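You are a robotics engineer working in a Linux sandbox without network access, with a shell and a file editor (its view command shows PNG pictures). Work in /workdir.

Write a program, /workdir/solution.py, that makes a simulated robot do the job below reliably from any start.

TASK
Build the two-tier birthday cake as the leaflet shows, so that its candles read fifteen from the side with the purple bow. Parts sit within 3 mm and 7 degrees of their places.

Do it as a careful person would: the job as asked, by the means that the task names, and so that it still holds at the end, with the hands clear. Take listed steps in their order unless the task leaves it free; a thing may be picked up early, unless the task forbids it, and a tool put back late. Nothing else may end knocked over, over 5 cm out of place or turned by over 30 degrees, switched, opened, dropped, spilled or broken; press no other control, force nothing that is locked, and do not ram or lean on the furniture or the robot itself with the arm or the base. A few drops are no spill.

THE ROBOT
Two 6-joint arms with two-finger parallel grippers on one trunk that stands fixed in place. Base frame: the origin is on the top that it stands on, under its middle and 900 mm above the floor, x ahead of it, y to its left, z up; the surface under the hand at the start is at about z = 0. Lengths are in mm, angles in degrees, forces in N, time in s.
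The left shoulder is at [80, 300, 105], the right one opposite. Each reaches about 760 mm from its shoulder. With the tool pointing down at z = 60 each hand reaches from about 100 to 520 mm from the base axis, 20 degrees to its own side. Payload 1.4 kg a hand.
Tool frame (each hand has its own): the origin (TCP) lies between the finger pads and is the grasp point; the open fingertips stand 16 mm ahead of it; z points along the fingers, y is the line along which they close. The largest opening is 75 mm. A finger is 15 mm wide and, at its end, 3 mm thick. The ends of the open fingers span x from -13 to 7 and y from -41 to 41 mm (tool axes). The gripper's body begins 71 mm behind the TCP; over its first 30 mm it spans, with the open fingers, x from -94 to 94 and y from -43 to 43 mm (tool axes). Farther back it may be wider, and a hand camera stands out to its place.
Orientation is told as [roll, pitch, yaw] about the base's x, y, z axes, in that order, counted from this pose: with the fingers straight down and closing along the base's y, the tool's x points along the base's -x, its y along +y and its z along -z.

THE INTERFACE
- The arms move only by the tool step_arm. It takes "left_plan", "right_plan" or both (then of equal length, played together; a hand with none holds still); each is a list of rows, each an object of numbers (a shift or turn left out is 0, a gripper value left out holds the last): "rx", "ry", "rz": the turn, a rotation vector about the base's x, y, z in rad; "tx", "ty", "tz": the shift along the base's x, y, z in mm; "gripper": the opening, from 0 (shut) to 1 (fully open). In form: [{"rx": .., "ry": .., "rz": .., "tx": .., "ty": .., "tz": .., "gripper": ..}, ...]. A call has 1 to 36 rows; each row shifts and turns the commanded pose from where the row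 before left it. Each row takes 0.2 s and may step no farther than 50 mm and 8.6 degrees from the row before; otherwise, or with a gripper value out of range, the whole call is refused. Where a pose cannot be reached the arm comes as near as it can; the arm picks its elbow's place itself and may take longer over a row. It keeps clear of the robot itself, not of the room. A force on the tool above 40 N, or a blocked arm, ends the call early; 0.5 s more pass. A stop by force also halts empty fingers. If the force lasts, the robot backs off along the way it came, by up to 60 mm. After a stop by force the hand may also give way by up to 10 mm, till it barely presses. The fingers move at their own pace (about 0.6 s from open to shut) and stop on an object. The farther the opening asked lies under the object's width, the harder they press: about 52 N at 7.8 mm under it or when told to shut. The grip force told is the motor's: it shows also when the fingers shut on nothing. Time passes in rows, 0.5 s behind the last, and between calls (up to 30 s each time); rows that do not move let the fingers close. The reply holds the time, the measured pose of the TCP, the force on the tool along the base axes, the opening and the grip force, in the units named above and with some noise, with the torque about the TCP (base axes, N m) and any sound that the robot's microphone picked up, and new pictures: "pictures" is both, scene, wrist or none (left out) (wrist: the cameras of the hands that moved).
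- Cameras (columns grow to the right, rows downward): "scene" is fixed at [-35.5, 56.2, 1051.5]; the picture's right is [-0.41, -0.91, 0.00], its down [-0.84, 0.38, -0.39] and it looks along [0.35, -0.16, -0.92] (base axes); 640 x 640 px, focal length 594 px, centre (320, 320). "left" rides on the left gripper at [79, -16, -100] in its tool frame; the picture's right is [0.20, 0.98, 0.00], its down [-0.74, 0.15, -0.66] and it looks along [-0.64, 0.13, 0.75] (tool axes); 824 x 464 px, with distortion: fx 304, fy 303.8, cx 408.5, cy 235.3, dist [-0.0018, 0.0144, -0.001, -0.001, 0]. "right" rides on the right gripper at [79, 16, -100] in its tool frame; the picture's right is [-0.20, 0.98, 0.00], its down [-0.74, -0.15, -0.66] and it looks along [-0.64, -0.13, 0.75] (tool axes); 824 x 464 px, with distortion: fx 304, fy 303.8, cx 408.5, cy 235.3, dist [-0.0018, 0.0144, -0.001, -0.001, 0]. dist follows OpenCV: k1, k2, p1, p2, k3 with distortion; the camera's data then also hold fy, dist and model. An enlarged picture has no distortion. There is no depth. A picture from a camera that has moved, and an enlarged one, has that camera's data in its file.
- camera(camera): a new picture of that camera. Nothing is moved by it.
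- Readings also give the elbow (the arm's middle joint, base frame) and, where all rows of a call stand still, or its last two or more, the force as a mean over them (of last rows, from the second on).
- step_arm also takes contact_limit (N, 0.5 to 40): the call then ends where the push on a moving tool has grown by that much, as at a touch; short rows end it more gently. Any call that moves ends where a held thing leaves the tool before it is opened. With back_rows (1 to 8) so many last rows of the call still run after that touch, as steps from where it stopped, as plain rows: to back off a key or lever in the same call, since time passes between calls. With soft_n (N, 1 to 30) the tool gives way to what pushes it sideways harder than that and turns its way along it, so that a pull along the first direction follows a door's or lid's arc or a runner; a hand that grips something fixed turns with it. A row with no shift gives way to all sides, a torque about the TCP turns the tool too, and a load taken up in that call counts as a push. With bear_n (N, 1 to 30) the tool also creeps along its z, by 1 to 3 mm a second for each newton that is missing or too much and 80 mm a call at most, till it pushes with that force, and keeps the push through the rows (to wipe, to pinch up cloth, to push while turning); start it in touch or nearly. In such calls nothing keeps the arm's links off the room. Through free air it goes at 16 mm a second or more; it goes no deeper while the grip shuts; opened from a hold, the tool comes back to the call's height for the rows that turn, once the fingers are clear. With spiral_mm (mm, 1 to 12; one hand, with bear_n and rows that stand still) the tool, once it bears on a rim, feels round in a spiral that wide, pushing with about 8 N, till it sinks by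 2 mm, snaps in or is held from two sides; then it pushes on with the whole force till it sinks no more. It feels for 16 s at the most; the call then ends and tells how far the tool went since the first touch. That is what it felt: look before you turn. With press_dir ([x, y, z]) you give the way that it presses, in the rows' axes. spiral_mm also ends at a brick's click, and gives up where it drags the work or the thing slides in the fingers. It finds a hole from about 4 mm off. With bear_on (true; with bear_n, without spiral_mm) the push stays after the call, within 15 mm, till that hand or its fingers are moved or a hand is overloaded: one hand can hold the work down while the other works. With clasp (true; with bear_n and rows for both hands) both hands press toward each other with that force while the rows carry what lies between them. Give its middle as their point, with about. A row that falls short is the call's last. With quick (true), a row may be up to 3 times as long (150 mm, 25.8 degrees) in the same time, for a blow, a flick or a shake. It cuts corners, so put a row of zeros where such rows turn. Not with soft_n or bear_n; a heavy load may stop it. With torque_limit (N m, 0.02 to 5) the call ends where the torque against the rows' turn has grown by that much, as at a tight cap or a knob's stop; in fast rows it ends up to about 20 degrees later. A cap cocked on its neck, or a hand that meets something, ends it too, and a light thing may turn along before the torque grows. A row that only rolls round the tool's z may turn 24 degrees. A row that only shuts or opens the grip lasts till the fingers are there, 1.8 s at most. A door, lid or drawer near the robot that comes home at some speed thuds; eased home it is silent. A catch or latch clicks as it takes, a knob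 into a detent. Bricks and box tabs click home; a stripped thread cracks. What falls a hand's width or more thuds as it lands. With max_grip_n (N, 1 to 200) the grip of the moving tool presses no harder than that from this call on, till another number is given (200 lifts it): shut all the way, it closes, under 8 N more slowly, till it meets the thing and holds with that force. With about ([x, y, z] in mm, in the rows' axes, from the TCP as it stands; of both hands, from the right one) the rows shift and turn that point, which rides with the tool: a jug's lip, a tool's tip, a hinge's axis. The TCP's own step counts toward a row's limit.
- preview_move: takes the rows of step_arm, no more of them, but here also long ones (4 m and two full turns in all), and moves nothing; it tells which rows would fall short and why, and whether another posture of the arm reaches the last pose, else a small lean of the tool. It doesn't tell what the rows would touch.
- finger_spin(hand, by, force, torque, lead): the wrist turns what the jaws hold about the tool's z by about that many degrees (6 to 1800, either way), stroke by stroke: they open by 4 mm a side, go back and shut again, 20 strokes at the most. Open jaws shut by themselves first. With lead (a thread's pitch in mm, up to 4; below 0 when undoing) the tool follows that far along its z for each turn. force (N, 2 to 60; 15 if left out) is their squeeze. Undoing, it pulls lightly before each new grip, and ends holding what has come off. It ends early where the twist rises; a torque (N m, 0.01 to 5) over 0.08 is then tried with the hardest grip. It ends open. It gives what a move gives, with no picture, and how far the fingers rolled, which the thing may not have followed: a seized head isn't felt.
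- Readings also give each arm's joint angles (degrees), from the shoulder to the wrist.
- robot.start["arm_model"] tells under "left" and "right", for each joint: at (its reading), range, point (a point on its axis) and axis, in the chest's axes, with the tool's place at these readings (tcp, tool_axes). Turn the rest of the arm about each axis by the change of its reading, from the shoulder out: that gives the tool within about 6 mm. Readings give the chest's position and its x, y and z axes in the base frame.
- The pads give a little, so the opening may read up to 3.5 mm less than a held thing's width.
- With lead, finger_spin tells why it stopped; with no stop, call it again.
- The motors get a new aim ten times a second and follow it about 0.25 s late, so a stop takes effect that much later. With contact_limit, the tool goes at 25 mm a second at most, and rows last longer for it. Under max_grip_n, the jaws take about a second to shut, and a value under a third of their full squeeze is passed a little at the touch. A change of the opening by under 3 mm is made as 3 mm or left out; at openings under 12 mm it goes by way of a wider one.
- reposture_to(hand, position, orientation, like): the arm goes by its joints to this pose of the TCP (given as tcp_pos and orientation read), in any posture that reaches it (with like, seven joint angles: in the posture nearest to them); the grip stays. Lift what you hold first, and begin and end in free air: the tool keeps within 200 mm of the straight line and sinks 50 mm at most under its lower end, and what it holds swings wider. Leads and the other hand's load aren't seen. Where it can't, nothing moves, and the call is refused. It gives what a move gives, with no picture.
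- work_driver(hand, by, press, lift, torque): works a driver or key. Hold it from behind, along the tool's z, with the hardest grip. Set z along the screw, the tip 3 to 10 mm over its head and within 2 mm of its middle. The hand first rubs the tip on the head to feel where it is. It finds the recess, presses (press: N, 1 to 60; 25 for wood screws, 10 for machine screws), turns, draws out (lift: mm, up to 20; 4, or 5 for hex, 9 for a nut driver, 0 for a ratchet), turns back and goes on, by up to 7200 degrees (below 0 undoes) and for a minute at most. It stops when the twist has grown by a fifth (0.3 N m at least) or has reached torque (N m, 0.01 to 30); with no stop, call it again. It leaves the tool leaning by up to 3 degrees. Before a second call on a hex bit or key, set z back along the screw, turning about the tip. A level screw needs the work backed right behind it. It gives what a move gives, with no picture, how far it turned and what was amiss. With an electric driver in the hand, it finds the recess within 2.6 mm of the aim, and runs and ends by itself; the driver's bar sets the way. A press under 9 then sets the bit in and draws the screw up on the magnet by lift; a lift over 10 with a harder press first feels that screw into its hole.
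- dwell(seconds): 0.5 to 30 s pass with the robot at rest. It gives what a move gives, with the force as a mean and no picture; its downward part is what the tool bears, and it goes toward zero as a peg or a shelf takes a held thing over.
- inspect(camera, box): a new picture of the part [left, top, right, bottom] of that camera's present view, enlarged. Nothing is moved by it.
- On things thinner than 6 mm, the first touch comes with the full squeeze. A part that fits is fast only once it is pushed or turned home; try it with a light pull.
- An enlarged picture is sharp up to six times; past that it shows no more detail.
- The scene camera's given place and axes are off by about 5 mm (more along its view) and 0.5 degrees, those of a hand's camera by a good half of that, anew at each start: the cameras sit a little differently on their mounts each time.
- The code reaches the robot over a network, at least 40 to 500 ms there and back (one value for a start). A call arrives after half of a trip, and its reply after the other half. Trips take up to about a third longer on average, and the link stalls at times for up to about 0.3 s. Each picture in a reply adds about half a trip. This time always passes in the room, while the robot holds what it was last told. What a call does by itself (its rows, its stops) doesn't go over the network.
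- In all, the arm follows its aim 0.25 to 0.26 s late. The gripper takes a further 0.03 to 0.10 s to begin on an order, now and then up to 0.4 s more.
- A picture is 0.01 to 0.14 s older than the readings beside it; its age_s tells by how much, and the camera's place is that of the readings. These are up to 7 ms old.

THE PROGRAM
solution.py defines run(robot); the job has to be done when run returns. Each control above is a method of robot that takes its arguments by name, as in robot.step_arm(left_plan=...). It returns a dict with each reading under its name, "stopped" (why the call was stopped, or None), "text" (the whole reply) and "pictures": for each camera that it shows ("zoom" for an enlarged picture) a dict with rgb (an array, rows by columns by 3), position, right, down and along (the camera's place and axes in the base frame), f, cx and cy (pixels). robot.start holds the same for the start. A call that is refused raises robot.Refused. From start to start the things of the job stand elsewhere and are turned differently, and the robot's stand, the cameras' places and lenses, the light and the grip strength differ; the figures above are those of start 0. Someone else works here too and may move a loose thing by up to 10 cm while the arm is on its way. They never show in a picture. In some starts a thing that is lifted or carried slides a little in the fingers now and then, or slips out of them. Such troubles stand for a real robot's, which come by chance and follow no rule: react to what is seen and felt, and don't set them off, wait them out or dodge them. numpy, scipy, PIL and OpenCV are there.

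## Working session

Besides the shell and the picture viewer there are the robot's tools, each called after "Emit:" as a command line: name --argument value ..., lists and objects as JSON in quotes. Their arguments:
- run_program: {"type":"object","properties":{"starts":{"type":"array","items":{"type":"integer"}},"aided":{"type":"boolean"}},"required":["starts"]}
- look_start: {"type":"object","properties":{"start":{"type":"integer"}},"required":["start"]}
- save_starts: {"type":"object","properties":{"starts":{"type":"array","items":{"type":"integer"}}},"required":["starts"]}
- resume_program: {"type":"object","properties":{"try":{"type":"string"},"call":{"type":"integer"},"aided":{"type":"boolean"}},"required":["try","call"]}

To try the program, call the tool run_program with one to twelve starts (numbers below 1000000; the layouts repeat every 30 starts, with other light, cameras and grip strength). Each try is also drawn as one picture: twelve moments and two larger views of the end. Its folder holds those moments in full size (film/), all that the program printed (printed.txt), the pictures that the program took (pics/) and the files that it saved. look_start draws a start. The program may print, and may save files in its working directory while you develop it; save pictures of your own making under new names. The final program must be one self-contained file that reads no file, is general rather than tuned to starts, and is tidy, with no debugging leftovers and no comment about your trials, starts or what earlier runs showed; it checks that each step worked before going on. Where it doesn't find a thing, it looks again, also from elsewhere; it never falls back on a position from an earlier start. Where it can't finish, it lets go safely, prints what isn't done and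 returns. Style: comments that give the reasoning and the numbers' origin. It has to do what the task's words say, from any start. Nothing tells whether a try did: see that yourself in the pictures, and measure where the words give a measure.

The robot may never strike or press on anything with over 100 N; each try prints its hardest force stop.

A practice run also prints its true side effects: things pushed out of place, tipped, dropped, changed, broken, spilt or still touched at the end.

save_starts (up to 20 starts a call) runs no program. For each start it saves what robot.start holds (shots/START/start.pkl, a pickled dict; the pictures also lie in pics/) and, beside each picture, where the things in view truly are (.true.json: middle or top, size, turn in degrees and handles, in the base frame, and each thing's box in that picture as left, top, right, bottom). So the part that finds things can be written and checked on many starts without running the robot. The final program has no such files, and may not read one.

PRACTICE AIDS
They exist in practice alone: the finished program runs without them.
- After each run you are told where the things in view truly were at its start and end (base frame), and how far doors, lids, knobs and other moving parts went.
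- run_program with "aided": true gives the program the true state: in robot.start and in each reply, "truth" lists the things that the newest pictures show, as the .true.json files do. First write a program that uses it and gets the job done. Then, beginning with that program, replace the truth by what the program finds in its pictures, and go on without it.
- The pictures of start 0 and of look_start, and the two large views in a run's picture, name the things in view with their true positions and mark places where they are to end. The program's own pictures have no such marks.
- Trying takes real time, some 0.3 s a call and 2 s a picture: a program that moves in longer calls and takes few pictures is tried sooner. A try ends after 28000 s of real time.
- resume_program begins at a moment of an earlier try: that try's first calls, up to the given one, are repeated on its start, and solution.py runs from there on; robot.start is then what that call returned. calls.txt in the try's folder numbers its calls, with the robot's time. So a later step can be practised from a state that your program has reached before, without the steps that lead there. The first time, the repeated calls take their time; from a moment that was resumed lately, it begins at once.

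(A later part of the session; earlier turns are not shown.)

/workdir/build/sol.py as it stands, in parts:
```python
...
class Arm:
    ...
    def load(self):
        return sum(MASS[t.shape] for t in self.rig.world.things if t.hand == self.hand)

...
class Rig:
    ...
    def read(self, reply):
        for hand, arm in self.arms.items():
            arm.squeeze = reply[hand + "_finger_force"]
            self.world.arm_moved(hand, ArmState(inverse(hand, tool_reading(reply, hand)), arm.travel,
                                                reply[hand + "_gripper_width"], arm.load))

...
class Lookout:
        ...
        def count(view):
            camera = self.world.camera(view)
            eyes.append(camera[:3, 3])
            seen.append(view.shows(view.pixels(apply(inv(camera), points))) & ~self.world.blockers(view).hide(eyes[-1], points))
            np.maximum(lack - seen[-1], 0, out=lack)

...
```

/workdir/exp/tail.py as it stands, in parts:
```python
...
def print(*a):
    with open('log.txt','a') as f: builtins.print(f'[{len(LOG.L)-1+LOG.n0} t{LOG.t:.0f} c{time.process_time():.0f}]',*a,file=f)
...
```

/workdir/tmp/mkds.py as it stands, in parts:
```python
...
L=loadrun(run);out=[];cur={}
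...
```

```bash
cd /workdir; cat src/g_put.py; cat src/g_look.py
```

```text
# ---------------------------------------------------------------- fitting a part into its seat

# How far a part's tip may miss and still be led in: the hole's half width less the tip's.
CATCH = {PILLAR: 4.5, SMALL_CAKE: 2.2, CROWN: 2.2, **dict.fromkeys(ROSES.values(), 3), **dict.fromkeys(CANDLES.values(), 2)}


class Fitting:
    """The way of a held part into its seat, watched by both cameras."""

    def __init__(self, eyes, plan, base, local):
        """The seat is the pose `local` on the thing `base`."""
        self.eyes, self.world, self.base, self.local = eyes, eyes.world, base, local
        self.thing, self.hand, self.arm = plan.thing, plan.hand, eyes.rig.arms[plan.hand]
        self.low, self.depth, self.hover = HEIGHTS[plan.thing.shape]
        self.catch, self.name = CATCH[plan.thing.shape], plan.thing.shape.name
        self.planned, self.turn = plan.thing.T, plan.grip @ plan.thing.T     # the turn it goes in with
        self.sides = []          # the places from which the other camera has looked
        # The small cake hides most of the large one, so the pillars serve as landmarks too.
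        self.marks = [base] + self.world.named(PILLAR) * (plan.thing.shape is SMALL_CAKE)

    @property
    def seat(self):
        return self.base.T @ self.local

    def tool(self, height, aside=(0, 0)):
        """The tool's pose with the part so far above its seat."""
        return shifted(self.seat, (*aside, height)) @ self.turn @ inv(self.thing.T)

    def height(self):
        return self.world.where(self.thing)[2, 3] - self.seat[2, 3]

    def way(self):
        """Readings and openings on the way down, and on the way out without the part."""
        tools = [self.tool(self.hover), self.tool(self.depth / 2), self.tool(self.low), self.tool(self.low) @ pose((0, 0, -BACK))]
        return (self.world.readings_for(self.hand, np.array(tools), self.arm.load),
                self.arm.state.width + LET_GO * np.array([0, 0, 1, 1]))

    def rise_to(self, height):
        self.arm.slide(shifted(self.arm.tool, (height - self.height()) * UP), anyhow=True)

    def change_side(self):
        """Takes the other camera to a new side of the seat, out of this arm's way; tells whether it got there."""
        sweep = [self.world.arm_solids(self.hand, ArmState(q, 0, width)) for q, width in zip(*self.way())]
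        points = np.vstack([self.thing.shape.skin, np.outer(np.linspace(-4, self.depth / 2, 20), UP)])
        before = self.sides + [apply(self.tool(0), CAMERA[self.hand][None, :3, 3])[0]]
        moved = self.eyes.view_from(OTHER[self.hand], apply(shifted(self.seat, (self.depth + 6) * UP), points),
                                    before, sweep, [self.thing], rise=(10, 42))
        self.sides.append((self.world.tool(OTHER[self.hand]) @ CAMERA[OTHER[self.hand]])[:3, 3])
        return moved

    def gauge(self, spread_, wide=True):
        return self.eyes.gauge(self.thing, [OTHER[self.hand], self.hand], spread_, *self.marks, wide=wide)

    def sight(self, spread_, sides):
        """Measures the part, from so many more sides if need be, till its tip is known to a quarter of the catch."""
        seen = self.gauge(spread_)
        for _ in range(sides):
            if seen and self.world.tip_doubt(self.thing, self.base) < self.catch / 4 or not self.change_side():
                break
            seen = self.gauge((0.1, 0.2))
        if not seen:
            raise Setback(f"the {self.name} cannot be made out above its place")
        space = Space(self.world, self.hand, [self.thing], [])
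        if (np.linalg.norm(to_twist(inv(self.planned) @ self.thing.T)[3:]) > 12 * DEG
                or space.gap(*self.way()).min() < GRAZE - 2):
            raise Setback(f"the {self.name} sits otherwise in the fingers than was planned for")

    def run(self):
        """Ends with the part ready to be let go; after a setback it is held well above its seat."""
        self.eyes.rig.go(self.hand, self.way()[0][0])
        self.change_side()
        self.sight((2.5, 5), 2)
        try:
            self.perch() if self.thing.shape is SMALL_CAKE else self.plug()
        except Setback:
            self.rise_to(max(self.hover, self.height()))
            raise

    def plug(self):
        """Pokes the part into its hole. If the measured spot is missed twice, spots round it are tried."""
        spread_ = (0.3, 0.6)
        for aside in np.vstack([np.zeros((2, 2)), circle(0.8 * self.catch, 0, n=5)[[0, 2, 4, 1, 3], :2]]):
            self.arm.slide(self.tool(self.depth + 6, aside))
            self.sight(spread_, 2 * (len(self.sides) < 5))
            self.arm.poke(self.tool(self.depth, aside), self.thing.T[:3, 3], 20, self.catch / 3, 6)
            if self.sink():
                return
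            self.rise_to(self.depth + 5)
            spread_ = (1, 2.5)
        self.world.shunned[self.hand].append(self.arm.state.q)
        raise Setback(f"the {self.name} does not find its way in")

    def sink(self):
        """Lowers the part as far as it goes; tells whether that is far enough for it to drop home."""
        enough = max(self.depth - 12, self.low + 3.5)
        stalled = False
        # Short steps keep the push under 7 N, should the part stand on the hole's rim. The joints'
        # friction may swallow such a step, but not a dip.
        while (before := self.height()) > self.low + 1:
            dipped = stalled or before > self.depth - 5
            self.arm.dip(self.thing.T[:3, 3], 5) if dipped else self.arm.slide(self.tool(max(before - 10, self.low - 3)), step=4)
            stalled = self.height() > before - 1.5
            if stalled and dipped:
                break
        # The hand also sinks when the part slides between the fingers, or down beside its seat.
        if (self.height() > enough or not self.gauge((2, 3), wide=False) or self.height() > enough
                or np.linalg.norm((self.world.where(self.thing) - self.seat)[:2, 3]) > self.catch + 4):
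            return False
        if self.height() > self.low + 1.5:
            self.rise_to(max(self.height() - 10, self.low - 4))
        return True

    def perch(self):
        """Holds the small cake just above the pillars' heads: at a touch, the eased arm would push it on.

        Squeezed, its pegs stand up to 8 mm inside their holes along the fingers' line, and spring into
        them when it is let go. That evens out 1.5 mm along this line, but nothing across it.
        """
        pegs, aside = np.array([(x, y, 0) for x, y in PILLAR_HOLES]), np.zeros(2)
        # What is good enough grows with each try, from half of the catch to all of it.
        for within in np.linspace(0.5, 1, 8) * self.catch:
            self.arm.slide(self.tool(self.depth + 7, aside))
            self.sight((0.5, 1), 2 * (len(self.sides) < 4))
            self.arm.poke(self.tool(self.depth + 1.5, aside), self.thing.T[:3, 3], 45, self.catch / 3, 0)
            if self.height() > self.depth + 3:
                self.arm.dip(self.thing.T[:3, 3], self.height() - self.depth - 1.5)
            seen = self.gauge((0.5, 0.7), wide=False)
            misses = (apply(self.world.where(self.thing), pegs) - apply(self.seat, pegs)) * (1, 1, 0)
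            aside = np.clip(aside - 0.3 * misses.mean(0)[:2], -3, 3)
            line = unit(self.arm.tool[:3, 1] * (1, 1, 0))
            misses -= line * np.clip(misses.mean(0) @ line, -1.5, 1.5)
            if seen and np.linalg.norm(misses, axis=1).max() < within and self.height() < self.depth + 3.5:
                return
            self.rise_to(self.depth + 6)
        raise Setback(f"the {self.name} cannot be stood true on the pillars")
# ---------------------------------------------------------------- looking

# Postures (degrees) that show the table from many sides and with all joints well turned, so that
# the arms' errors can be told apart. They and the ways between them keep the hand above the
# height of the cakes, and away from the far side, where tall things stand.
SURVEY = {
    "right": [(26, -2, 106, 78, -65, 22), (43, 8, 80, 74, -19, 98), (14, -31, 110, 75, -52, 100), (-5, -48, 120, 78, -48, 61),
              (34, -37, 99, 76, 26, -49), (-9, -42, 79, 72, 39, -110), (-48, -5, 77, 72, -3, -109), (-10, -16, 83, 79, 54, -56)],
    "left": [(-33, -46, 122, 79, 73, -42), (-34, -39, 82, 80, 56, -96), (-10, -13, 92, 81, 31, -88), (-16, -14, 67, 60, 5, -106),
             (21, 14, 48, 77, 5, -111), (-38, 14, 65, 79, -14, 6), (-40, -6, 61, 78, -32, 71), (-21, -20, 53, 68, 20, 110),
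             (-10, 8, 74, 80, -46, 94), (13, 1, 91, 75, -42, 100), (3, -26, 91, 79, -59, 55)]}
PARTS = [*CANDLES.values(), *2 * list(ROSES.values()), *4 * [PILLAR], CROWN]
UNSEEN = Solids.of(box((150, 760), (-700, 700), (0, 112)))      # where parts may stand that are not yet found
FITS, FITS_WELL = 0.55, 0.68      # shares of an outline found: true poses reach the first, wrong ones seldom the second
ASTRAY = 135         # how far from its last place a part is sought first: it may have been moved by 100 mm


def rate(thing, fits):
    """How well a thing fits in some views, at best as well as its worst colour; and the colours seen."""
    found = {colour: max(lines.found.get(colour, -1) for _, lines in fits) for colour in thing.shape.samples if fits}
    found = {colour: share for colour, share in found.items() if share >= 0}
    return (min(np.mean([lines.share for _, lines in fits]), *found.values()) if found else 0), set(found)


class Lookout:
    """Takes the pictures that keep the world's model true."""

    def __init__(self, rig):
        self.rig, self.world = rig, rig.world
        self.cake, self.ghosts = None, []

    def look(self, hand, *things):
        """Takes a picture and learns from it. Gives the share of each thing's outline found; nan if out of sight."""
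        view = self.rig.picture(hand)
        for landmark in [self.cake, *self.world.named(*BOARDS.values())]:
            if landmark not in things:
                self.world.measure(view, landmark, need=0.65)
        fits = [self.world.measure(view, thing, need=FITS) for thing in things]
        return [np.nan if lines is None else lines.share for lines in fits]

    def view_from(self, hand, points, seen_from=(), extra=(), without=(), **options):
        """Moves a hand's camera to where it sees the points; tells whether it got there."""
        if any(t.hand == hand for t in self.world.things):
            return False
        other = self.world.arm_solids(OTHER[hand], self.world.arms[OTHER[hand]])
        blockers = Solids.join(self.world.solids(without) + [other] + [s for s in extra if s is not UNSEEN])
        for q in viewpoint(self.rig.space(hand, extra), points, seen_from, blockers=blockers, **options)[:3]:
            with contextlib.suppress(Setback):
                self.rig.go(hand, q, 10, extra, ask=False)
                return True
        return False

    def survey(self):
        """Finds the big things and the arms' errors, then the bow and the parts."""
        def visit(hand, q, width=2):
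            arm = self.rig.arms[hand]
            # A posture that is not quite reached gives as good a view.
            with contextlib.suppress(Setback):
                arm.follow(arm.path_along([np.linspace(arm.state.q, q, 60)]), width)

        for hand in HANDS:
            # The fingers stay open on the way up: a part may be standing between them.
            visit(hand, HOME, None)
            self.rig.picture(hand)
            visit(hand, PARKS[hand][0])
        for attempt in range(2):
            for hand, postures in SURVEY.items():
                visit(hand, HOME)
                # A second round raises the shoulder, which gives other views and only more clearance.
                for q in np.array(postures) * DEG - np.array([0, 8, 0, 0, 0, 0]) * DEG * attempt:
                    visit(hand, q)
                    self.rig.picture(hand)
                visit(hand, HOME)
                visit(hand, PARKS[hand][0])
            self.cake = find_landmarks(self.world, self.rig.views)
            if self.cake:
                break
        else:
            raise Setback("the large cake is not to be seen")
        find_bottle(self.world, self.rig.views)
        find_small_cake(self.world, self.rig.views, (100, -620, 0), (520, 200, 24))
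        self.find_bow()
        self.cover((110, -620), (400, -100), 3)
        self.cover((150, -50), (690, 500), 3)
        self.find_missing(*TABLE)

    def cover(self, low, high, most, distance=(260, 400), rise=(35, 80)):
        """Takes pictures of those places in a box that fewer than four views show, `most` at most."""
        points = np.stack(np.meshgrid(np.arange(low[0], high[0], 25), np.arange(low[1], high[1], 25), 24.0), -1).reshape(-1, 3)
        points[np.linalg.norm(points[:, :2] - self.cake.T[:2, 3], axis=1) < 100, 2] += BIG_TOP - 10
        points = points[Solids.join(self.world.solids() + [ROOM]).gap(points, 0) > 8]
        near = np.linalg.norm(points[:, None] - points, axis=-1) < 130
        eyes, seen, lack = [], [], np.full(len(points), 4.0)

        def count(view):
            camera = self.world.camera(view)
            eyes.append(camera[:3, 3])
            seen.append(view.shows(view.pixels(apply(inv(camera), points))) & ~self.world.blockers(view).hide(eyes[-1], points))
            np.maximum(lack - seen[-1], 0, out=lack)

        for view in self.rig.views:
            count(view)
        for _ in range(most):
            if (near @ lack ** 2).max(initial=0) < 30:
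                return
            which = near[(near @ lack ** 2).argmax()] & (lack > 0)
            before = [eye for eye, shown in zip(eyes, seen) if shown[which].mean() > 0.5]
            for hand in HANDS[::1 if points[which, 1].mean() > -60 else -1]:
                self.rig.make_way(OTHER[hand], extra=[UNSEEN])
                if self.view_from(hand, points[which], before, [UNSEEN], distance=distance, rise=rise):
                    self.look(hand)
                    count(self.rig.views[-1])
                    which &= ~seen[-1]
                    break
            # What stays hidden must not use up all the pictures.
            lack[which] = np.maximum(lack[which] - 1, 0)

    def find_bow(self):
        """Turns the large cake's frame so that its x axis points at the bow."""
        for attempt in range(7):
            shares, seen = bow_shares(self.world, self.rig.views, self.cake)
            open_ = (shares > 0.05) | (seen < 0.6)
            if shares.max() > 0.4 or open_.sum() == 1:
                side = shares.argmax() if shares.max() > 0.4 else open_.argmax()
                self.world.reset(self.cake, self.cake.T @ pose(R=rot(2, side * np.pi / 2)), (0.7, 0.7, 0.2, 0.1, 0.1, 0.4))
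                return
            # Of the sides that may have it, the one nearest to the robot is the easiest to see.
            sides = [self.cake.T @ pose(R=rot(2, k * np.pi / 2)) for k in np.flatnonzero(open_ | ~open_.any())]
            side = sorted(sides, key=lambda T: T[0, 0])[attempt // 2 % len(sides)]
            hand = "left" if side[1, 0] > -0.5 else "right"
            if self.view_from(hand, apply(side, BOW * (1.03, 1.03, 1)), extra=[UNSEEN], facing=side[:3, 0], rise=(30, 65)):
                self.look(hand)
        raise Setback("the bow is not to be seen")

    def find_missing(self, low, high):
        """Looks in the present views for all parts that the model lacks, within a box."""
        known = list(self.world.things)
        if not self.world.named(SMALL_CAKE):
            find_small_cake(self.world, self.rig.views, (*low[:2], 0), (*high[:2], 24 if high[2] < 120 else 144))
        wanted = [shape for shape in dict.fromkeys(PARTS) for _ in range(PARTS.count(shape) - len(self.world.named(shape)))]
        likely = np.array([t.T[:3, :3] for t in self.world.named(BOARDS["right"], SMALL_CAKE)] or [np.eye(3)])
        if wanted:
            find_parts(self.world, self.rig.views, wanted, low, high, likely, self.ghosts)
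        return [thing for thing in self.world.things if thing not in known]

    def look_round(self, things, count, measure=True, **options):
        """Takes pictures of things from several sides, with both hands if they get there. Gives the shares."""
        points = np.vstack([apply(self.world.where(t), t.shape.skin[:max(40 // len(things), 8)]) for t in things])
        near, far = HANDS[::1 if points[:, 1].mean() > -60 else -1]
        eyes, shares = [], []
        for hand in (near, near, far, far, near, near):
            if len(eyes) < count:
                with contextlib.suppress(Setback):
                    self.rig.make_way(OTHER[hand])
                if self.view_from(hand, points, eyes, without=things, **options):
                    shares.append(self.look(hand, *things * measure))
                    eyes.append(self.world.camera(self.rig.views[-1])[:3, 3])
        return shares

    def seek(self, thing):
        """Forgets where a part was, and looks for it: right there, then round there, then everywhere."""
        middle = (thing.T @ thing.shape.middle)[:3, 3]
        self.rig.stand_back()
        self.rig.views = []
        self.look_round([thing], 4, False, rise=(25, 65))
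        found = [thing]
        for reach in (40, ASTRAY):
            low, high = np.maximum(middle - reach, TABLE[0]), np.minimum(middle + reach, TABLE[1])
            low[2], high[2] = TABLE[0][2], 280 if np.linalg.norm(middle[:2] - self.cake.T[:2, 3]) < 150 else TABLE[1][2]
            if reach == ASTRAY:
                self.cover(low, high, 6, (190, 320))
            for part in found:
                self.world.remove(part)
            found = self.find_missing(low, high)
            if not self.world.named(SMALL_CAKE) and thing.shape is SMALL_CAKE:
                # It is too big to vanish, and the arms have to go on keeping clear of it.
                found.append(self.world.add(SMALL_CAKE, thing.T, (3, 5)))
                found[-1].score = 0
            for part in found:
                part.sought = True
            if any(part.shape is thing.shape and part.score > SURE for part in found):
                return
        if not any(part.shape is thing.shape for part in found):
            self.ghosts.append(middle)
            self.seek_everywhere()

    def seek_everywhere(self):
        self.rig.stand_back()
        self.rig.views = []
        # The leaflet stands like a tent, and what has rolled in at its open end shows only from there.
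        for leaflet in self.world.named(LEAFLET):
            mouth = max(apply(leaflet.T, [(0, -190, 0), (0, 190, 0)]), key=lambda point: point[1])
            low, high = mouth + (-90, -70, 6), mouth + (90, 70, 60)
            self.cover(low, high, 5, (150, 260), (15, 50))
            if self.find_missing(low, high):
                return
        self.cover(*TABLE, 22)
        self.find_missing(TABLE[0], (*TABLE[1][:2], 112))

    def gauge(self, thing, hands, spread_, *bases, wide=True):
        """Measures how a held part sits in the fingers, with these hands' cameras.

        Gives the colours that were made out; none if the part was not. wide: it may have swung far.
        """
        world, views = self.world, []
        if not self.rig.arms[thing.hand].holds():
            raise Setback(f"the {thing.shape.name} has slipped out")
        for hand in hands:
            self.look(hand, *bases)
            views.append(self.rig.views[-1])
        world.loosen(thing, spread_)
        # The whole small cake narrows about as much as its 12 mm dowel does between the fingers.
        ratios = np.unique(np.minimum(world.arms[thing.hand].width / 12 + np.linspace(-0.01, 0.05, 5), 1))
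        options = []
        for thing.looks in [SMALL_CAKE.squeezed(thing.T[1, :3], r) for r in ratios] if thing.shape is SMALL_CAKE else [thing.shape]:
            options.append((thing.looks, [(view, lines) for view in views for lines in [world.fit(view, thing)] if lines]))
        thing.looks, fits = max(options, key=lambda option: sum(lines.share for _, lines in option[1]))
        if wide and rate(thing, fits)[0] < FITS_WELL:
            fits = self.refind(thing, views, fits)
        share, colours = rate(thing, fits)
        if share < FITS:
            return set()
        for view, lines in fits:
            world.measure(view, thing, lines.T, FITS)
        return colours

    def refind(self, thing, views, fits):
        """Tries other poses for a held part, and moves it to one that fits clearly better. Gives the fits.

        It may have slid, or swung about the line along which the fingers close; a rose's round
        head may have rolled any way.
        """
        world, held, doubt = self.world, thing.T, self.world.P[thing.index].copy()
        poses = [pose(R=rot(1, swing * DEG)) @ held for swing in (0, 20, -20, 45, -45, 70, -70)]
        if thing.shape in ROSES.values():
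            head = pose((0, *STATIONS[thing.shape][0][0]))
            poses += list(held @ head @ pose(R=frame(spread(60), (0.36, 0.48, 0.8))) @ inv(head))
        best, colours = (max(rate(thing, fits)[0], FITS), None, fits), set(thing.shape.samples)
        for T in poses:
            world.reset(thing, T, (3.5, 9))
            others = line_up(world, views, thing)[1]
            share, seen = rate(thing, others)
            # A pose that hides what would tell against it is no evidence.
            share -= 0.03 if T is poses[0] else 0.15 if seen >= colours else 1
            best = max(best, (share, thing.T, others), key=lambda option: option[0])
        if best[1] is None:
            thing.T, world.P[thing.index], world.P[:, thing.index] = held, doubt, doubt.T
        else:
            world.reset(thing, best[1], (2, 5))
        return best[2]
```

```bash
cd /workdir; for d in runs/053* runs/054*; do echo == $d; grep -v "  see" $d/log.txt | awk '/plan_held small cake/{f=1;print} f&&/let go/{print;g=1} f&&g&&/(sits small|SETBACK)/{print;f=0;g=0} /shut_gently/{print}' | cut -c1-110; done 2>&1 | grep -v "^--" | cut -d' ' -f1,4- | head -130
```

```text
==
==
[494 shut_gently (9.7, 4.6) (0s)
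[497 plan_held small cake right cost 0.5 w12 z84 lean 30 at None (0s)
[535 let go [-0.8  0.   7.9] [-1.0, -2.1, -5.9]
[554 sits small cake True [ 0.7 -1.4  0.1] tilt 0.4 yaw 0.5
==
==
[433 shut_gently (9.9, 4.9) (0s)
[436 plan_held small cake right cost 0.5 w12 z84 lean 30 at None (0s)
[457 let go [ 0.5 -0.8  7.4] [-1.4, -1.5, -4.6]
[463 sits small cake True [-1.6  1.9  0.1] tilt 0.8 yaw 0.7
==
==
==
==
==
[523 shut_gently (8.0, 27.9) (0s)
[526 plan_held small cake right cost 1.1 w8 z89 lean 30 at None (0s)
[547 let go [-0.1  0.1  9.2] [-0.3, 0.1, -4.4]
[566 SETBACK the small cake is not seen in its place
==
==
[517 shut_gently (9.7, 5.4) (0s)
[520 plan_held small cake right cost 1.2 w12 z86 lean 30 at None (0s)
[544 let go [-0.4  0.2  8.3] [-0.7, -1.1, -6.1]
[550 sits small cake True [-0.2  0.7  0. ] tilt 0.6 yaw 0.8
==
[479 shut_gently (10.0, 5.1) (0s)
[509 shut_gently (9.7, 4.2) (0s)
[512 plan_held small cake right cost 0.5 w12 z86 lean 30 at None (0s)
[534 let go [-0.2  0.7  8.9] [-0.9, -1.2, -5.2]
[540 sits small cake True [-1.4 -0.1  0.1] tilt 0.2 yaw -0.7
==
[537 shut_gently (9.5, 6.6) (0s)
[540 plan_held small cake right cost 0.5 w11 z88 lean 30 at None (0s)
[566 let go [0.2 0.5 9.7] [-1.1, -2.2, -7.2]
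[572 sits small cake True [ 2.1 -0.8 -0.3] tilt 0.7 yaw 0.2
==
[317 shut_gently (9.9, 4.2) (0s)
[320 plan_held small cake right cost 0.5 w12 z88 lean 31 at None (0s)
[356 let go [ 0.4 -0.3  8.6] [-0.7, -2.4, -6.5]
[375 sits small cake True [ 2.1 -0.3 -0.4] tilt 0.3 yaw -0.4
==
[270 shut_gently (9.6, 7.2) (0s)
[300 shut_gently (10.0, 5.5) (0s)
[303 plan_held small cake right cost 1.2 w12 z87 lean 30 at None (0s)
[324 let go [-0.4 -0.4 10.6] [-1.2, 0.6, -3.0]
[330 sits small cake True [-0.1  1.7 -0.1] tilt 0.2 yaw -0.3
==
[252 shut_gently (9.8, 5.1) (0s)
[255 plan_held small cake right cost 0.5 w12 z88 lean 30 at None (0s)
[271 let go [-0.4  0.9  9.5] [-1.3, -1.0, -5.8]
[291 sits small cake False [-11.6  -0.9   7.9] tilt 7.6 yaw -8.2
[309 shut_gently (9.5, 5.4) (0s)
[312 plan_held small cake left cost 2.8 w11 z93 lean 59 at None (0s)
[370 shut_gently (9.5, 4.8) (0s)
[373 plan_held small cake left cost 0.7 w11 z89 lean 50 at None (0s)
[423 let go [ 0.7  1.4 10.7] [-0.9, 4.1, -6.2]
[442 SETBACK the small cake is not seen in its place
[499 shut_gently (10.0, 7.1) (0s)
[510 plan_held small cake right cost 32.0 w12 z83 lean 30 at None (0s)
[541 let go [-0.4 -0.8  9.3] [-1.4, 0.6, -3.7]
[547 sits small cake False [-1.7 -1.3  7.9] tilt 2.0 yaw 0.0
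[578 shut_gently (9.8, 4.9) (0s)
[581 plan_held small cake right cost 0.9 w12 z92 lean 31 at None (0s)
[603 let go [-0.1  0.2  9.1] [-1.0, -1.2, -4.1]
[624 SETBACK the small cake is not seen in its place
[682 shut_gently (10.0, 6.7) (0s)
[689 plan_held small cake right cost 31.3 w12 z84 lean 41 at None (0s)
[710 plan_held small cake right cost 30.5 w12 z83 lean 41 at None (0s)
==
[259 shut_gently (9.6, 6.6) (0s)
[326 shut_gently (19.1, 0.1) (0s)
[396 shut_gently (9.6, 7.6) (0s)
[399 plan_held small cake right cost 4.2 w11 z88 lean 22 at None (0s)
[421 let go [-0.9  0.9  9.5] [-0.7, -1.5, -5.2]
[427 sits small cake True [-1.7  1.   0. ] tilt 0.5 yaw 1.2
==
==
[240 shut_gently (9.2, 7.2) (0s)
[280 shut_gently (9.6, 5.6) (0s)
[283 plan_held small cake right cost 0.6 w12 z86 lean 30 at None (0s)
[306 let go [-0.   0.7  8.9] [-2.3, -0.8, -6.1]
[312 sits small cake True [-0.4  1.7 -0.2] tilt 0.3 yaw 1.0
==
[248 shut_gently (10.0, 5.5) (0s)
[276 shut_gently (9.8, 5.6) (0s)
[279 plan_held small cake right cost 0.6 w12 z86 lean 30 at None (0s)
[297 let go [-0.4  0.2  9.4] [0.3, -1.1, -4.2]
[303 sits small cake True [ 1.5 -0.3 -1.2] tilt 1.0 yaw 0.1
==
[259 shut_gently (9.7, 5.3) (0s)
[298 shut_gently (9.7, 5.2) (0s)
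[301 plan_held small cake right cost 0.9 w12 z86 lean 29 at None (0s)
[328 let go [ 0.7 -0.9 10. ] [-0.8, -0.8, -4.6]
[334 sits small cake False [-2.6 -2.9  7.4] tilt 0.2 yaw 0.0
[361 shut_gently (10.1, 5.9) (0s)
[364 plan_held small cake right cost 0.8 w12 z86 lean 29 at None (0s)
[389 let go [-1.3 -0.1  9.7] [-0.9, 0.8, -3.9]
[395 sits small cake True [ 2.3  0.2 -0.5] tilt 0.2 yaw -0.8
==
[241 shut_gently (9.5, 5.5) (0s)
[244 plan_held small cake right cost 1.0 w12 z87 lean 30 at None (0s)
[266 let go [-0.6  0.4  8.9] [-1.5, -0.2, -5.9]
[272 sits small cake True [ 2.9  0.4 -0.3] tilt 0.6 yaw 0.1
==
[274 shut_gently (9.7, 4.6) (0s)
[277 plan_held small cake right cost 1.3 w12 z85 lean 30 at None (0s)
[297 let go [-0.2  0.4  8.8] [0.2, -0.6, -3.1]
[303 sits small cake True [ 0.7 -2.1 -0.1] tilt 0.5 yaw -0.2
==
[257 shut_gently (9.9, 5.3) (0s)
[291 shut_gently (9.7, 6.5) (0s)
[294 plan_held small cake right cost 0.5 w12 z85 lean 29 at None (0s)
[311 let go [-0.2  0.4  9.7] [0.0, -1.2, -4.4]
[317 sits small cake False [1.8 3.9 4.5] tilt 5.3 yaw 2.5
[379 shut_gently (18.8, 0.0) (0s)
```

```bash
cd /workdir; cat src/b_shapes.py | head -150; cat cm.py; ls runs/054_start276/crops | awk -F_ '$1>=260 && $1<=335' | tr '\n' ' '
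```

```text
# ---------------------------------------------------------------- shapes
# All sizes were measured in enlarged pictures. A shape stands on its origin with z up; x is
# the front (the bow's side) and y is to the right of someone who looks at the front.

FACETS = 24
RAGGED = 1.0         # by so many mm a rose's petals stand off its round model


class Piece:
    """A convex solid. With a colour, its outline is looked for, to within `rough` mm."""

    def __init__(self, corners, colour=None, rough=0.15):
        self.corners, self.colour, self.rough = np.asarray(corners, float), colour, rough
        planes = ConvexHull(self.corners).equations
        planes = planes[np.unique(planes.round(4) + 0.0, axis=0, return_index=True)[1]]
        self.planes = np.resize(planes, (FACETS + 2, 4))
        self.centre = (self.corners.min(0) + self.corners.max(0)) / 2
        self.radius = np.linalg.norm(self.corners - self.centre, axis=1).max()


class Solids:
    """Convex solids in one frame, for tests of sight lines and of clearance."""

    def __init__(self, planes, centres, radii):
        self.planes, self.centres, self.radii = planes, centres, radii

    @classmethod
    def of(cls, pieces):
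        return cls(*(np.array([getattr(p, key) for p in pieces]) for key in ("planes", "centre", "radius")))

    @classmethod
    def join(cls, sets):
        return cls(*(np.concatenate([getattr(s, key) for s in sets]) for key in ("planes", "centres", "radii")))

    def at(self, T):
        normals = self.planes[..., :3] @ T[:3, :3].T
        offsets = self.planes[..., 3] - normals @ T[:3, 3]
        return Solids(np.concatenate([normals, offsets[..., None]], -1), apply(T, self.centres), self.radii)

    def first_hit(self, eye, rays, grow=0.0):
        """How far each unit ray goes from the eye till it meets a solid, grown by `grow`."""
        to_centre = self.centres - eye
        along = np.maximum(to_centre @ rays.T, 0)
        near = (to_centre ** 2).sum(1)[:, None] - along ** 2 < (self.radii[:, None] + max(grow, 0)) ** 2
        hit = np.full(len(rays), np.inf)
        for k in np.flatnonzero(near.any(1)):
            which = np.flatnonzero(near[k])
            normals = self.planes[k, :, :3]
            slope = normals @ rays[which].T + 1e-12
            meet = (grow - normals @ eye - self.planes[k, :, 3])[:, None] / slope
            enter = np.where(slope < 0, meet, 0).max(0, initial=0)
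            leave = np.where(slope > 0, meet, np.inf).min(0)
            hit[which] = np.minimum(hit[which], np.where(enter < leave, enter, np.inf))
        return hit

    def hide(self, eye, points, grow=0.0):
        return self.first_hit(eye, unit(points - eye), grow) < np.linalg.norm(points - eye, axis=1)

    def gap(self, points, radii, far=40.0):
        """The gap of each sphere (..., 3) to the nearest solid: a lower bound, `far` at most."""
        flat = points.reshape(-1, 3).astype(np.float32)
        radii = np.broadcast_to(radii, points.shape[:-1]).ravel().astype(np.float32)
        gaps = np.full(len(flat), far, np.float32)
        if len(flat):
            reach = radii.max() + far
            outside = np.maximum(np.maximum(flat.min(0) - self.centres, self.centres - flat.max(0)), 0)
            x, y, z = flat.T.copy()
            for k in np.flatnonzero(np.linalg.norm(outside, axis=1) < self.radii + reach):
                a, b, c = self.centres[k].astype(np.float32)
                apart = np.sqrt((x - a) ** 2 + (y - b) ** 2 + (z - c) ** 2) - np.float32(self.radii[k]) - radii
                which = np.flatnonzero(apart < gaps)
                planes = self.planes[k].astype(np.float32)
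                flat_gap = (planes[:, :3] @ flat[which].T + planes[:, 3:]).max(0) - radii[which]
                gaps[which] = np.minimum(gaps[which], np.maximum(flat_gap, apart[which]))
        return gaps.reshape(points.shape[:-1])


class Mark:
    """A flat curve, anticlockwise from its visible side, with `colour` round it or inside it."""

    def __init__(self, points, colour, hole=True, rough=0.15):
        self.points, self.colour, self.hole, self.rough = np.asarray(points, float), colour, hole, rough
        self.tangents = unit(np.roll(self.points, -1, 0) - np.roll(self.points, 1, 0))
        self.normal = unit(cross(self.points - self.points.mean(0), self.tangents).sum(0))
        self.outward = cross(self.tangents, self.normal) * (-1 if hole else 1)


class Shape:
    def __init__(self, name, pieces, marks=(), round_=False):
        self.name, self.pieces, self.marks, self.round = name, pieces, marks, round_
        self.solids = Solids.of(pieces)
        corners = np.vstack([p.corners for p in pieces])
        self.corners = corners[ConvexHull(corners).vertices]
        self.middle = pose((0, 0, corners[:, 2].max() / 2))
        self.radius = np.linalg.norm(corners - self.middle[:3, 3], axis=1).max()

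    def part(self, colour):
        which = [p.colour == colour for p in self.pieces]
        return Solids(self.solids.planes[which], self.solids.centres[which], self.solids.radii[which])

    def samples(self):
        """For each colour, the top's first, some points that have it and some just beside them."""
        cloud = np.random.default_rng(0).uniform(self.corners.min(0) - 9, self.corners.max(0) + 9, (20000, 3))
        clear, found = self.solids.gap(cloud, 0) > 3, {}
        for colour in dict.fromkeys(p.colour for p in self.pieces[::-1] if p.colour):
            gap = self.part(colour).gap(cloud, 0)
            found[colour] = cloud[gap < -1.2][:20], cloud[clear & (gap < 8)][:24]
        return found

    def skin(self):
        """Up to 60 corners, spread over the shape, that stand for it in tests of clearance."""
        corners = np.vstack([p.corners for p in self.pieces])
        chosen, apart = [], np.linalg.norm(corners - corners.mean(0), axis=1)
        while len(chosen) < 60 and apart.max() > 11:
            chosen.append(corners[apart.argmax()])
            apart = np.minimum(apart, np.linalg.norm(corners - chosen[-1], axis=1))
        return np.array(chosen)

    def moved(self, T, twist):
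        """Poses T changed by twists in the shape's own axes, about its middle."""
        return T @ self.middle @ from_twist(twist) @ inv(self.middle)

    def squeezed(self, direction, ratio):
        """The shape squeezed to `ratio` of its width in a level direction; it bulges by 2 % across that."""
        along, across = unit(direction * (1, 1, 0)), unit(cross(direction, UP))
        M = np.eye(3) + (ratio - 1) * np.outer(along, along) + 0.02 * np.outer(across, across)
        return Shape(self.name, [Piece(p.corners @ M, p.colour, p.rough) for p in self.pieces],
                     [Mark(m.points @ M, m.colour, m.hole, m.rough) for m in self.marks])


def circle(radius, z, x=0.0, y=0.0, n=FACETS):
    a = 2 * np.pi * np.arange(n) / n
    return np.c_[x + radius * np.cos(a), y + radius * np.sin(a), np.full(n, z)]


def lathe(profile, colour=None, x=0.0, y=0.0, rough=0.15):
    """A stack of cones through (z, radius) pairs; 1.004 makes the facets straddle the circle."""
    return [Piece(np.vstack([circle(1.004 * r0, z0, x, y), circle(1.004 * r1, z1, x, y)]), colour, rough)
            for (z0, r0), (z1, r1) in zip(profile, profile[1:]) if z1 > z0]


def box(xs, ys, zs, colour=None, rough=0.15):
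    return [Piece(list(itertools.product(xs, ys, zs)), colour, rough)]


def stroke(path):
    """A candle's digit: lines 8 mm wide through (y, z above the digit's foot), 12 mm deep."""
    pieces = []
# montage of crops: python3 cm.py RUN from to [cols]
import sys,glob,os,cv2,numpy as np
run,a,b=sys.argv[1],int(sys.argv[2]),int(sys.argv[3]);cols=int(sys.argv[4]) if len(sys.argv)>4 else 6
fs=[f for f in sorted(glob.glob(f'/workdir/runs/{run}/crops/*.jpg')) if a<=int(os.path.basename(f)[:4])<=b]
ims=[]
for f in fs:
    im=cv2.imread(f);n=os.path.basename(f)[:-4].split('_');cv2.putText(im,f'{int(n[0])} {n[2]} {n[3]}',(2,12),0,.42,(0,255,255),1);ims.append(im)
while len(ims)%cols: ims.append(np.zeros_like(ims[0]))
if os.path.exists('/workdir/tmp/a.png'): os.remove('/workdir/tmp/a.png')
cv2.imwrite('/workdir/tmp/a.png',np.vstack([np.hstack(ims[i:i+cols]) for i in range(0,len(ims),cols)]))
0262_008_l_70.jpg 0263_009_l_69.jpg 0263_010_r_63.jpg 0266_011_l_67.jpg 0267_012_l_91.jpg 0267_013_r_77.jpg 0270_014_l_50.jpg 0271_015_l_80.jpg 0271_016_r_90.jpg 0276_017_l_33.jpg 0277_018_r_32.jpg 0282_019_r_81.jpg 0285_020_r_84.jpg 0291_021_l_88.jpg 0294_022_l_89.jpg 0297_023_l_82.jpg 0312_024_l_62.jpg 0334_025_l_95.jpg 
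```

```bash
cd /workdir; sed -n 150,244p src/b_shapes.py | grep -n -i -A12 "small_cake =\|^PILLAR =\|SMALL_PEG" | head -70; ls exp | tr '\n' ' '; cat > tmp/rel.py <<'EOF'
import sys,glob,pickle,re,numpy as np
np.set_printoptions(precision=1,suppress=True,linewidth=200)
for d in sorted(glob.glob('/workdir/runs/05[34]_*')):
    t=open(d+'/log.txt').read().split('\n');L=pickle.load(open(d+'/log.pkl','rb'));held=False
    for l in t:
        if 'plan_held' in l: held='small cake' in l
        if held and 'let go' in l:
            n=int(l[1:].split()[0]);held=False
            def tr(rng):
                for i in rng:
                    if i>=len(L): return None
                    r=L[i][2]
                    s=[x for x in r.get('truth',[]) if x['name']=='small pink cake'];b=[x for x in r.get('truth',[]) if x['name']=='large pink cake']
                    if r['pictures'] and s and b: return s[0],b[0]
            a=tr(range(n,0,-1));b=tr(range(n+1,n+30))
            h='right' if 'right_plan' in L[n+1][1] else 'left'
            def f(x): 
                s,b=x;return f"{np.array(s['centre'])-b['centre']-[0,0,145]} t{s['tilt']} y{(s['yaw']-b['yaw']+180)%360-180:.0f}"
            print(d[-8:],n,l.split('let go')[1].split(']')[0]+']','|',f(a),'->',f(b),'| w',L[n][2][h+'_gripper_width'],L[n][2][h+'_finger_force'],'ease',(np.array(L[n+1][2][h+'_tcp_pos'])-L[n][2][h+'_tcp_pos']),'open',(np.array(L[n+2][2][h+'_tcp_pos'])-L[n+1][2][h+'_tcp_pos']),L[n+2][2][h+'_gripper_width'],L[n+2][2]['text'].count('sound'))
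EOF
python3 tmp/rel.py
```

```text
21:BIG_TOP, SMALL_TOP, SMALL_PEG, CANDLE_PEG = 80.0, 62.0, 8.0, 18.0
22-PILLAR_HOLES = [(31.9 * a, 31.9 * b) for a in (1, -1) for b in (1, -1)]
23-ROSE_HOLES = {"yellow rose": [(78.8, 0.0), (-78.8, 0.0)], "red rose": [(0.0, 78.8), (0.0, -78.8)]}
24-SLOTS = {"candle 1": (30.0, -18.0), "candle 5": (30.0, 18.0)}
25-
26-BIG_CAKE = Shape("large cake", lathe([(0, 120), (3, 120), (3, 106), (12, 106), (12, 101), (BIG_TOP, 101)]), [
27-    *(Mark(circle(8, BIG_TOP, x, y), "icing", rough=0.5) for x, y in PILLAR_HOLES),
28-    *(Mark(circle(4, BIG_TOP, x, y, 12), "icing", rough=0.5) for holes in ROSE_HOLES.values() for x, y in holes),
29-    Mark(circle(119.8, 3.5, n=120), "gold", False, 0.7)])
30:PILLAR = Shape("pillar", lathe([(0, 3.5), (7, 7), (32, 7), (32, 12), (37, 12), (42, 9), (80, 9), (85, 12), (94, 12)],
31-                               "white"), round_=True)
32-ROSES = {name: Shape(name, lathe([(0, 1), (5, 2.55), (24, 2.55)], "green")
33-                     + lathe([(24, 7), (33, 15), (37, 15), (47, 7.5)], name.split()[0], rough=RAGGED), round_=True)
34-         for name in ROSE_HOLES}
35:SMALL_CAKE = Shape("small cake", [
36:    *(p for x, y in PILLAR_HOLES for p in lathe([(0, 3), (SMALL_PEG, 4.5)], None, x, y)),
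37:    *lathe([(SMALL_PEG, 71), (12, 71), (12, 59), (19, 59), (19, 55.7), (50, 55.7)]),
38-    *lathe([(SMALL_TOP, 5.9), (98, 5.9), (102, 4.6)], "white"),
39-    *lathe([(50, 55.7), (59, 55.7), (SMALL_TOP, 52.5)], "pink", rough=0.5)],
40-    [Mark(scallops(72.5, 1.5, 16, 12), "white", False, 0.4)]
41-    + [Mark(border([(x + 2.3 * a, y + 5.3 * b, SMALL_TOP) for a, b in ((1, 1), (-1, 1), (-1, -1), (1, -1))], 1.6), "icing")
42-       for x, y in SLOTS.values()])
43-CROWN = Shape("crown", lathe([(0, 9.6), (39, 9.6), (46, 15), (58, 16)], "gold", rough=0.25) + lathe([(58, 16), (70, 19)]),
44-              round_=True)
45-BLADE = box((-1.8, 1.8), (-5, 5), (0, CANDLE_PEG))
46-CANDLES = {
47-    "candle 1": Shape("candle 1", BLADE + stroke([(-7.4, 4), (7.4, 4)]) + stroke([(0.6, 4), (0.6, 42.2), (-8.2, 34.3)])),
48-    "candle 5": Shape("candle 5", BLADE + stroke([(8, 42.2), (-6, 42.2), (-6.7, 25.6), (-1, 27.4), (6, 24.7), (9.3, 16),
49-                                                 (6.5, 7.4), (-0.5, 4), (-5.5, 5.5), (-9.2, 9)]))}
ba.py cap.py m1.py noroses.py r1.py r2.py r3.py r4.py r5.py t1.py t10.py t11.py t12.py t13.py t14.py t15.py t16.py t17.py t18.py t19.py t2.py t20.py t21.py t22.py t23.py t24.py t25.py t26.py t3.py t4.py t5.py t6.py t7.py t8.py t9.py tail.py x1.py x2.py x3.py x4.py x5.py x54.py x6.py x7.py x8.py y1.py z1.py z10.py z2.py z3.py z4.py z5.py z6.py z7.py z8.py z9.py start243 535  [-0.8  0.   7.9] | [2. 1. 8.] t1 y0 -> [ 0. -1.  0.] t0 y0 | w 9.7 4.5 ease [-0.3 -0.3 -0.3] open [ 0.2 -0.1  0.3] 18.7 0
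start248 457  [ 0.5 -0.8  7.4] | [-1.  2.  8.] t1 y0 -> [ 1. -1.  0.] t0 y0 | w 9.9 4.2 ease [-0.3  0.  -0.3] open [ 0.4 -0.9 -0.1] 18.7 0
start262 547  [-0.1  0.1  9.2] | [ 0.  0. 10.] t0 y0 -> [0. 0. 0.] t0 y1 | w 6.7 5.2 ease [-2.8 -1.7 -1.5] open [1.7 0.4 0.2] 15.7 0
start267 544  [-0.4  0.2  8.3] | [1. 1. 9.] t1 y0 -> [0. 1. 0.] t0 y1 | w 9.7 4.4 ease [-0.6 -0.6 -0.8] open [0.7 0.7 0.2] 18.9 0
start269 534  [-0.2  0.7  8.9] | [ 2. -1. 10.] t2 y2 -> [-1.  0.  0.] t0 y0 | w 9.7 3.6 ease [-2.  -1.9 -1.9] open [0.5 2.3 1. ] 18.9 0
start270 566  [0.2 0.5 9.7] | [ 0. -1. 11.] t0 y0 -> [-1.  0.  0.] t0 y0 | w 9.4 6.4 ease [-2.3 -1.9 -1.9] open [ 0.6 -0.2  0.5] 18.4 0
start273 356  [ 0.4 -0.3  8.6] | [2. 1. 8.] t1 y-1 -> [ 0. -1.  0.] t0 y-1 | w 9.9 3.9 ease [-0.4  0.  -0.3] open [-0.7  0.7  0.1] 18.7 0
start275 324  [-0.4 -0.4 10.6] | [ 1. -3. 11.] t2 y1 -> [ 0. -1.  0.] t0 y0 | w 9.6 4.8 ease [-0.5 -0.5 -2.1] open [0.4 2.2 0.4] 18.6 0
start276 271  [-0.4  0.9  9.5] | [ 2. -3. 10.] t1 y0 -> [13. -1.  8.] t8 y-9 | w 9.8 4.6 ease [-1.2 -0.5 -1.2] open [ 0.1 -0.1 -0.1] 18.8 0
start276 423  [ 0.7  1.4 10.7] | [-1. -1. 11.] t1 y0 -> [1. 1. 1.] t0 y0 | w 9.0 2.8 ease [-1.1  2.4 -3.4] open [0.3 0.  0. ] 18.0 0
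start276 541  [-0.4 -0.8  9.3] | [ 1.  0. 10.] t2 y-2 -> [1. 0. 8.] t1 y-3 | w 9.5 4.3 ease [-0.8 -0.2 -1.1] open [ 0.3 -0.9  0.1] 18.5 0
start276 603  [-0.1  0.2  9.1] | [0. 0. 9.] t1 y-3 -> [-10.  -2.   1.] t1 y13 | w 9.8 4.7 ease [-0.5 -0.3 -0.4] open [-0.4 -0.3  0. ] 18.8 0
start277 421  [-0.9  0.9  9.5] | [ 0. -2.  9.] t2 y2 -> [0. 0. 0.] t0 y2 | w 9.2 5.9 ease [-1.2 -0.5 -0.8] open [-0.9  0.5 -0.1] 18.2 0
start285 306  [-0.   0.7  8.9] | [1. 1. 9.] t1 y0 -> [ 0. -1.  0.] t0 y1 | w 9.6 5.6 ease [-2.3 -1.6 -1.8] open [-0.1  0.1  0.1] 18.5 0
start287 297  [-0.4  0.2  9.4] | [ 0.  1. 10.] t0 y0 -> [0. 0. 0.] t0 y0 | w 9.5 4.4 ease [-1.5 -2.2 -1.2] open [1.9 0.8 0.2] 18.5 0
start290 328  [ 0.7 -0.9 10. ] | [ 2. -1. 11.] t1 y1 -> [-3. -3.  8.] t0 y1 | w 9.7 5.0 ease [-2.7 -1.3 -1.9] open [ 0.1 -0.5 -0.1] 18.7 0
start290 389  [-1.3 -0.1  9.7] | [ 0.  0. 10.] t1 y0 -> [1. 0. 0.] t0 y-1 | w 9.7 4.5 ease [-2.  -1.1 -2.1] open [1.  0.1 0.1] 18.7 0
start292 266  [-0.6  0.4  8.9] | [ 2.  1. 10.] t1 y0 -> [-2. -1.  0.] t0 y0 | w 9.5 5.6 ease [-1.  -1.8 -0.7] open [0.3 0.9 0.2] 18.7 0
start297 297  [-0.2  0.4  8.8] | [ 1.  0. 10.] t0 y0 -> [0. 1. 0.] t0 y0 | w 9.6 5.2 ease [-2.2 -1.4 -0.9] open [0.2 1.3 0.1] 18.6 0
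start299 311  [-0.2  0.4  9.7] | [ 2. -2. 10.] t2 y2 -> [4. 2. 4.] t5 y5 | w 9.5 5.6 ease [-1.7 -2.  -1.7] open [ 0.8 -0.7  0. ] 18.4 0
```

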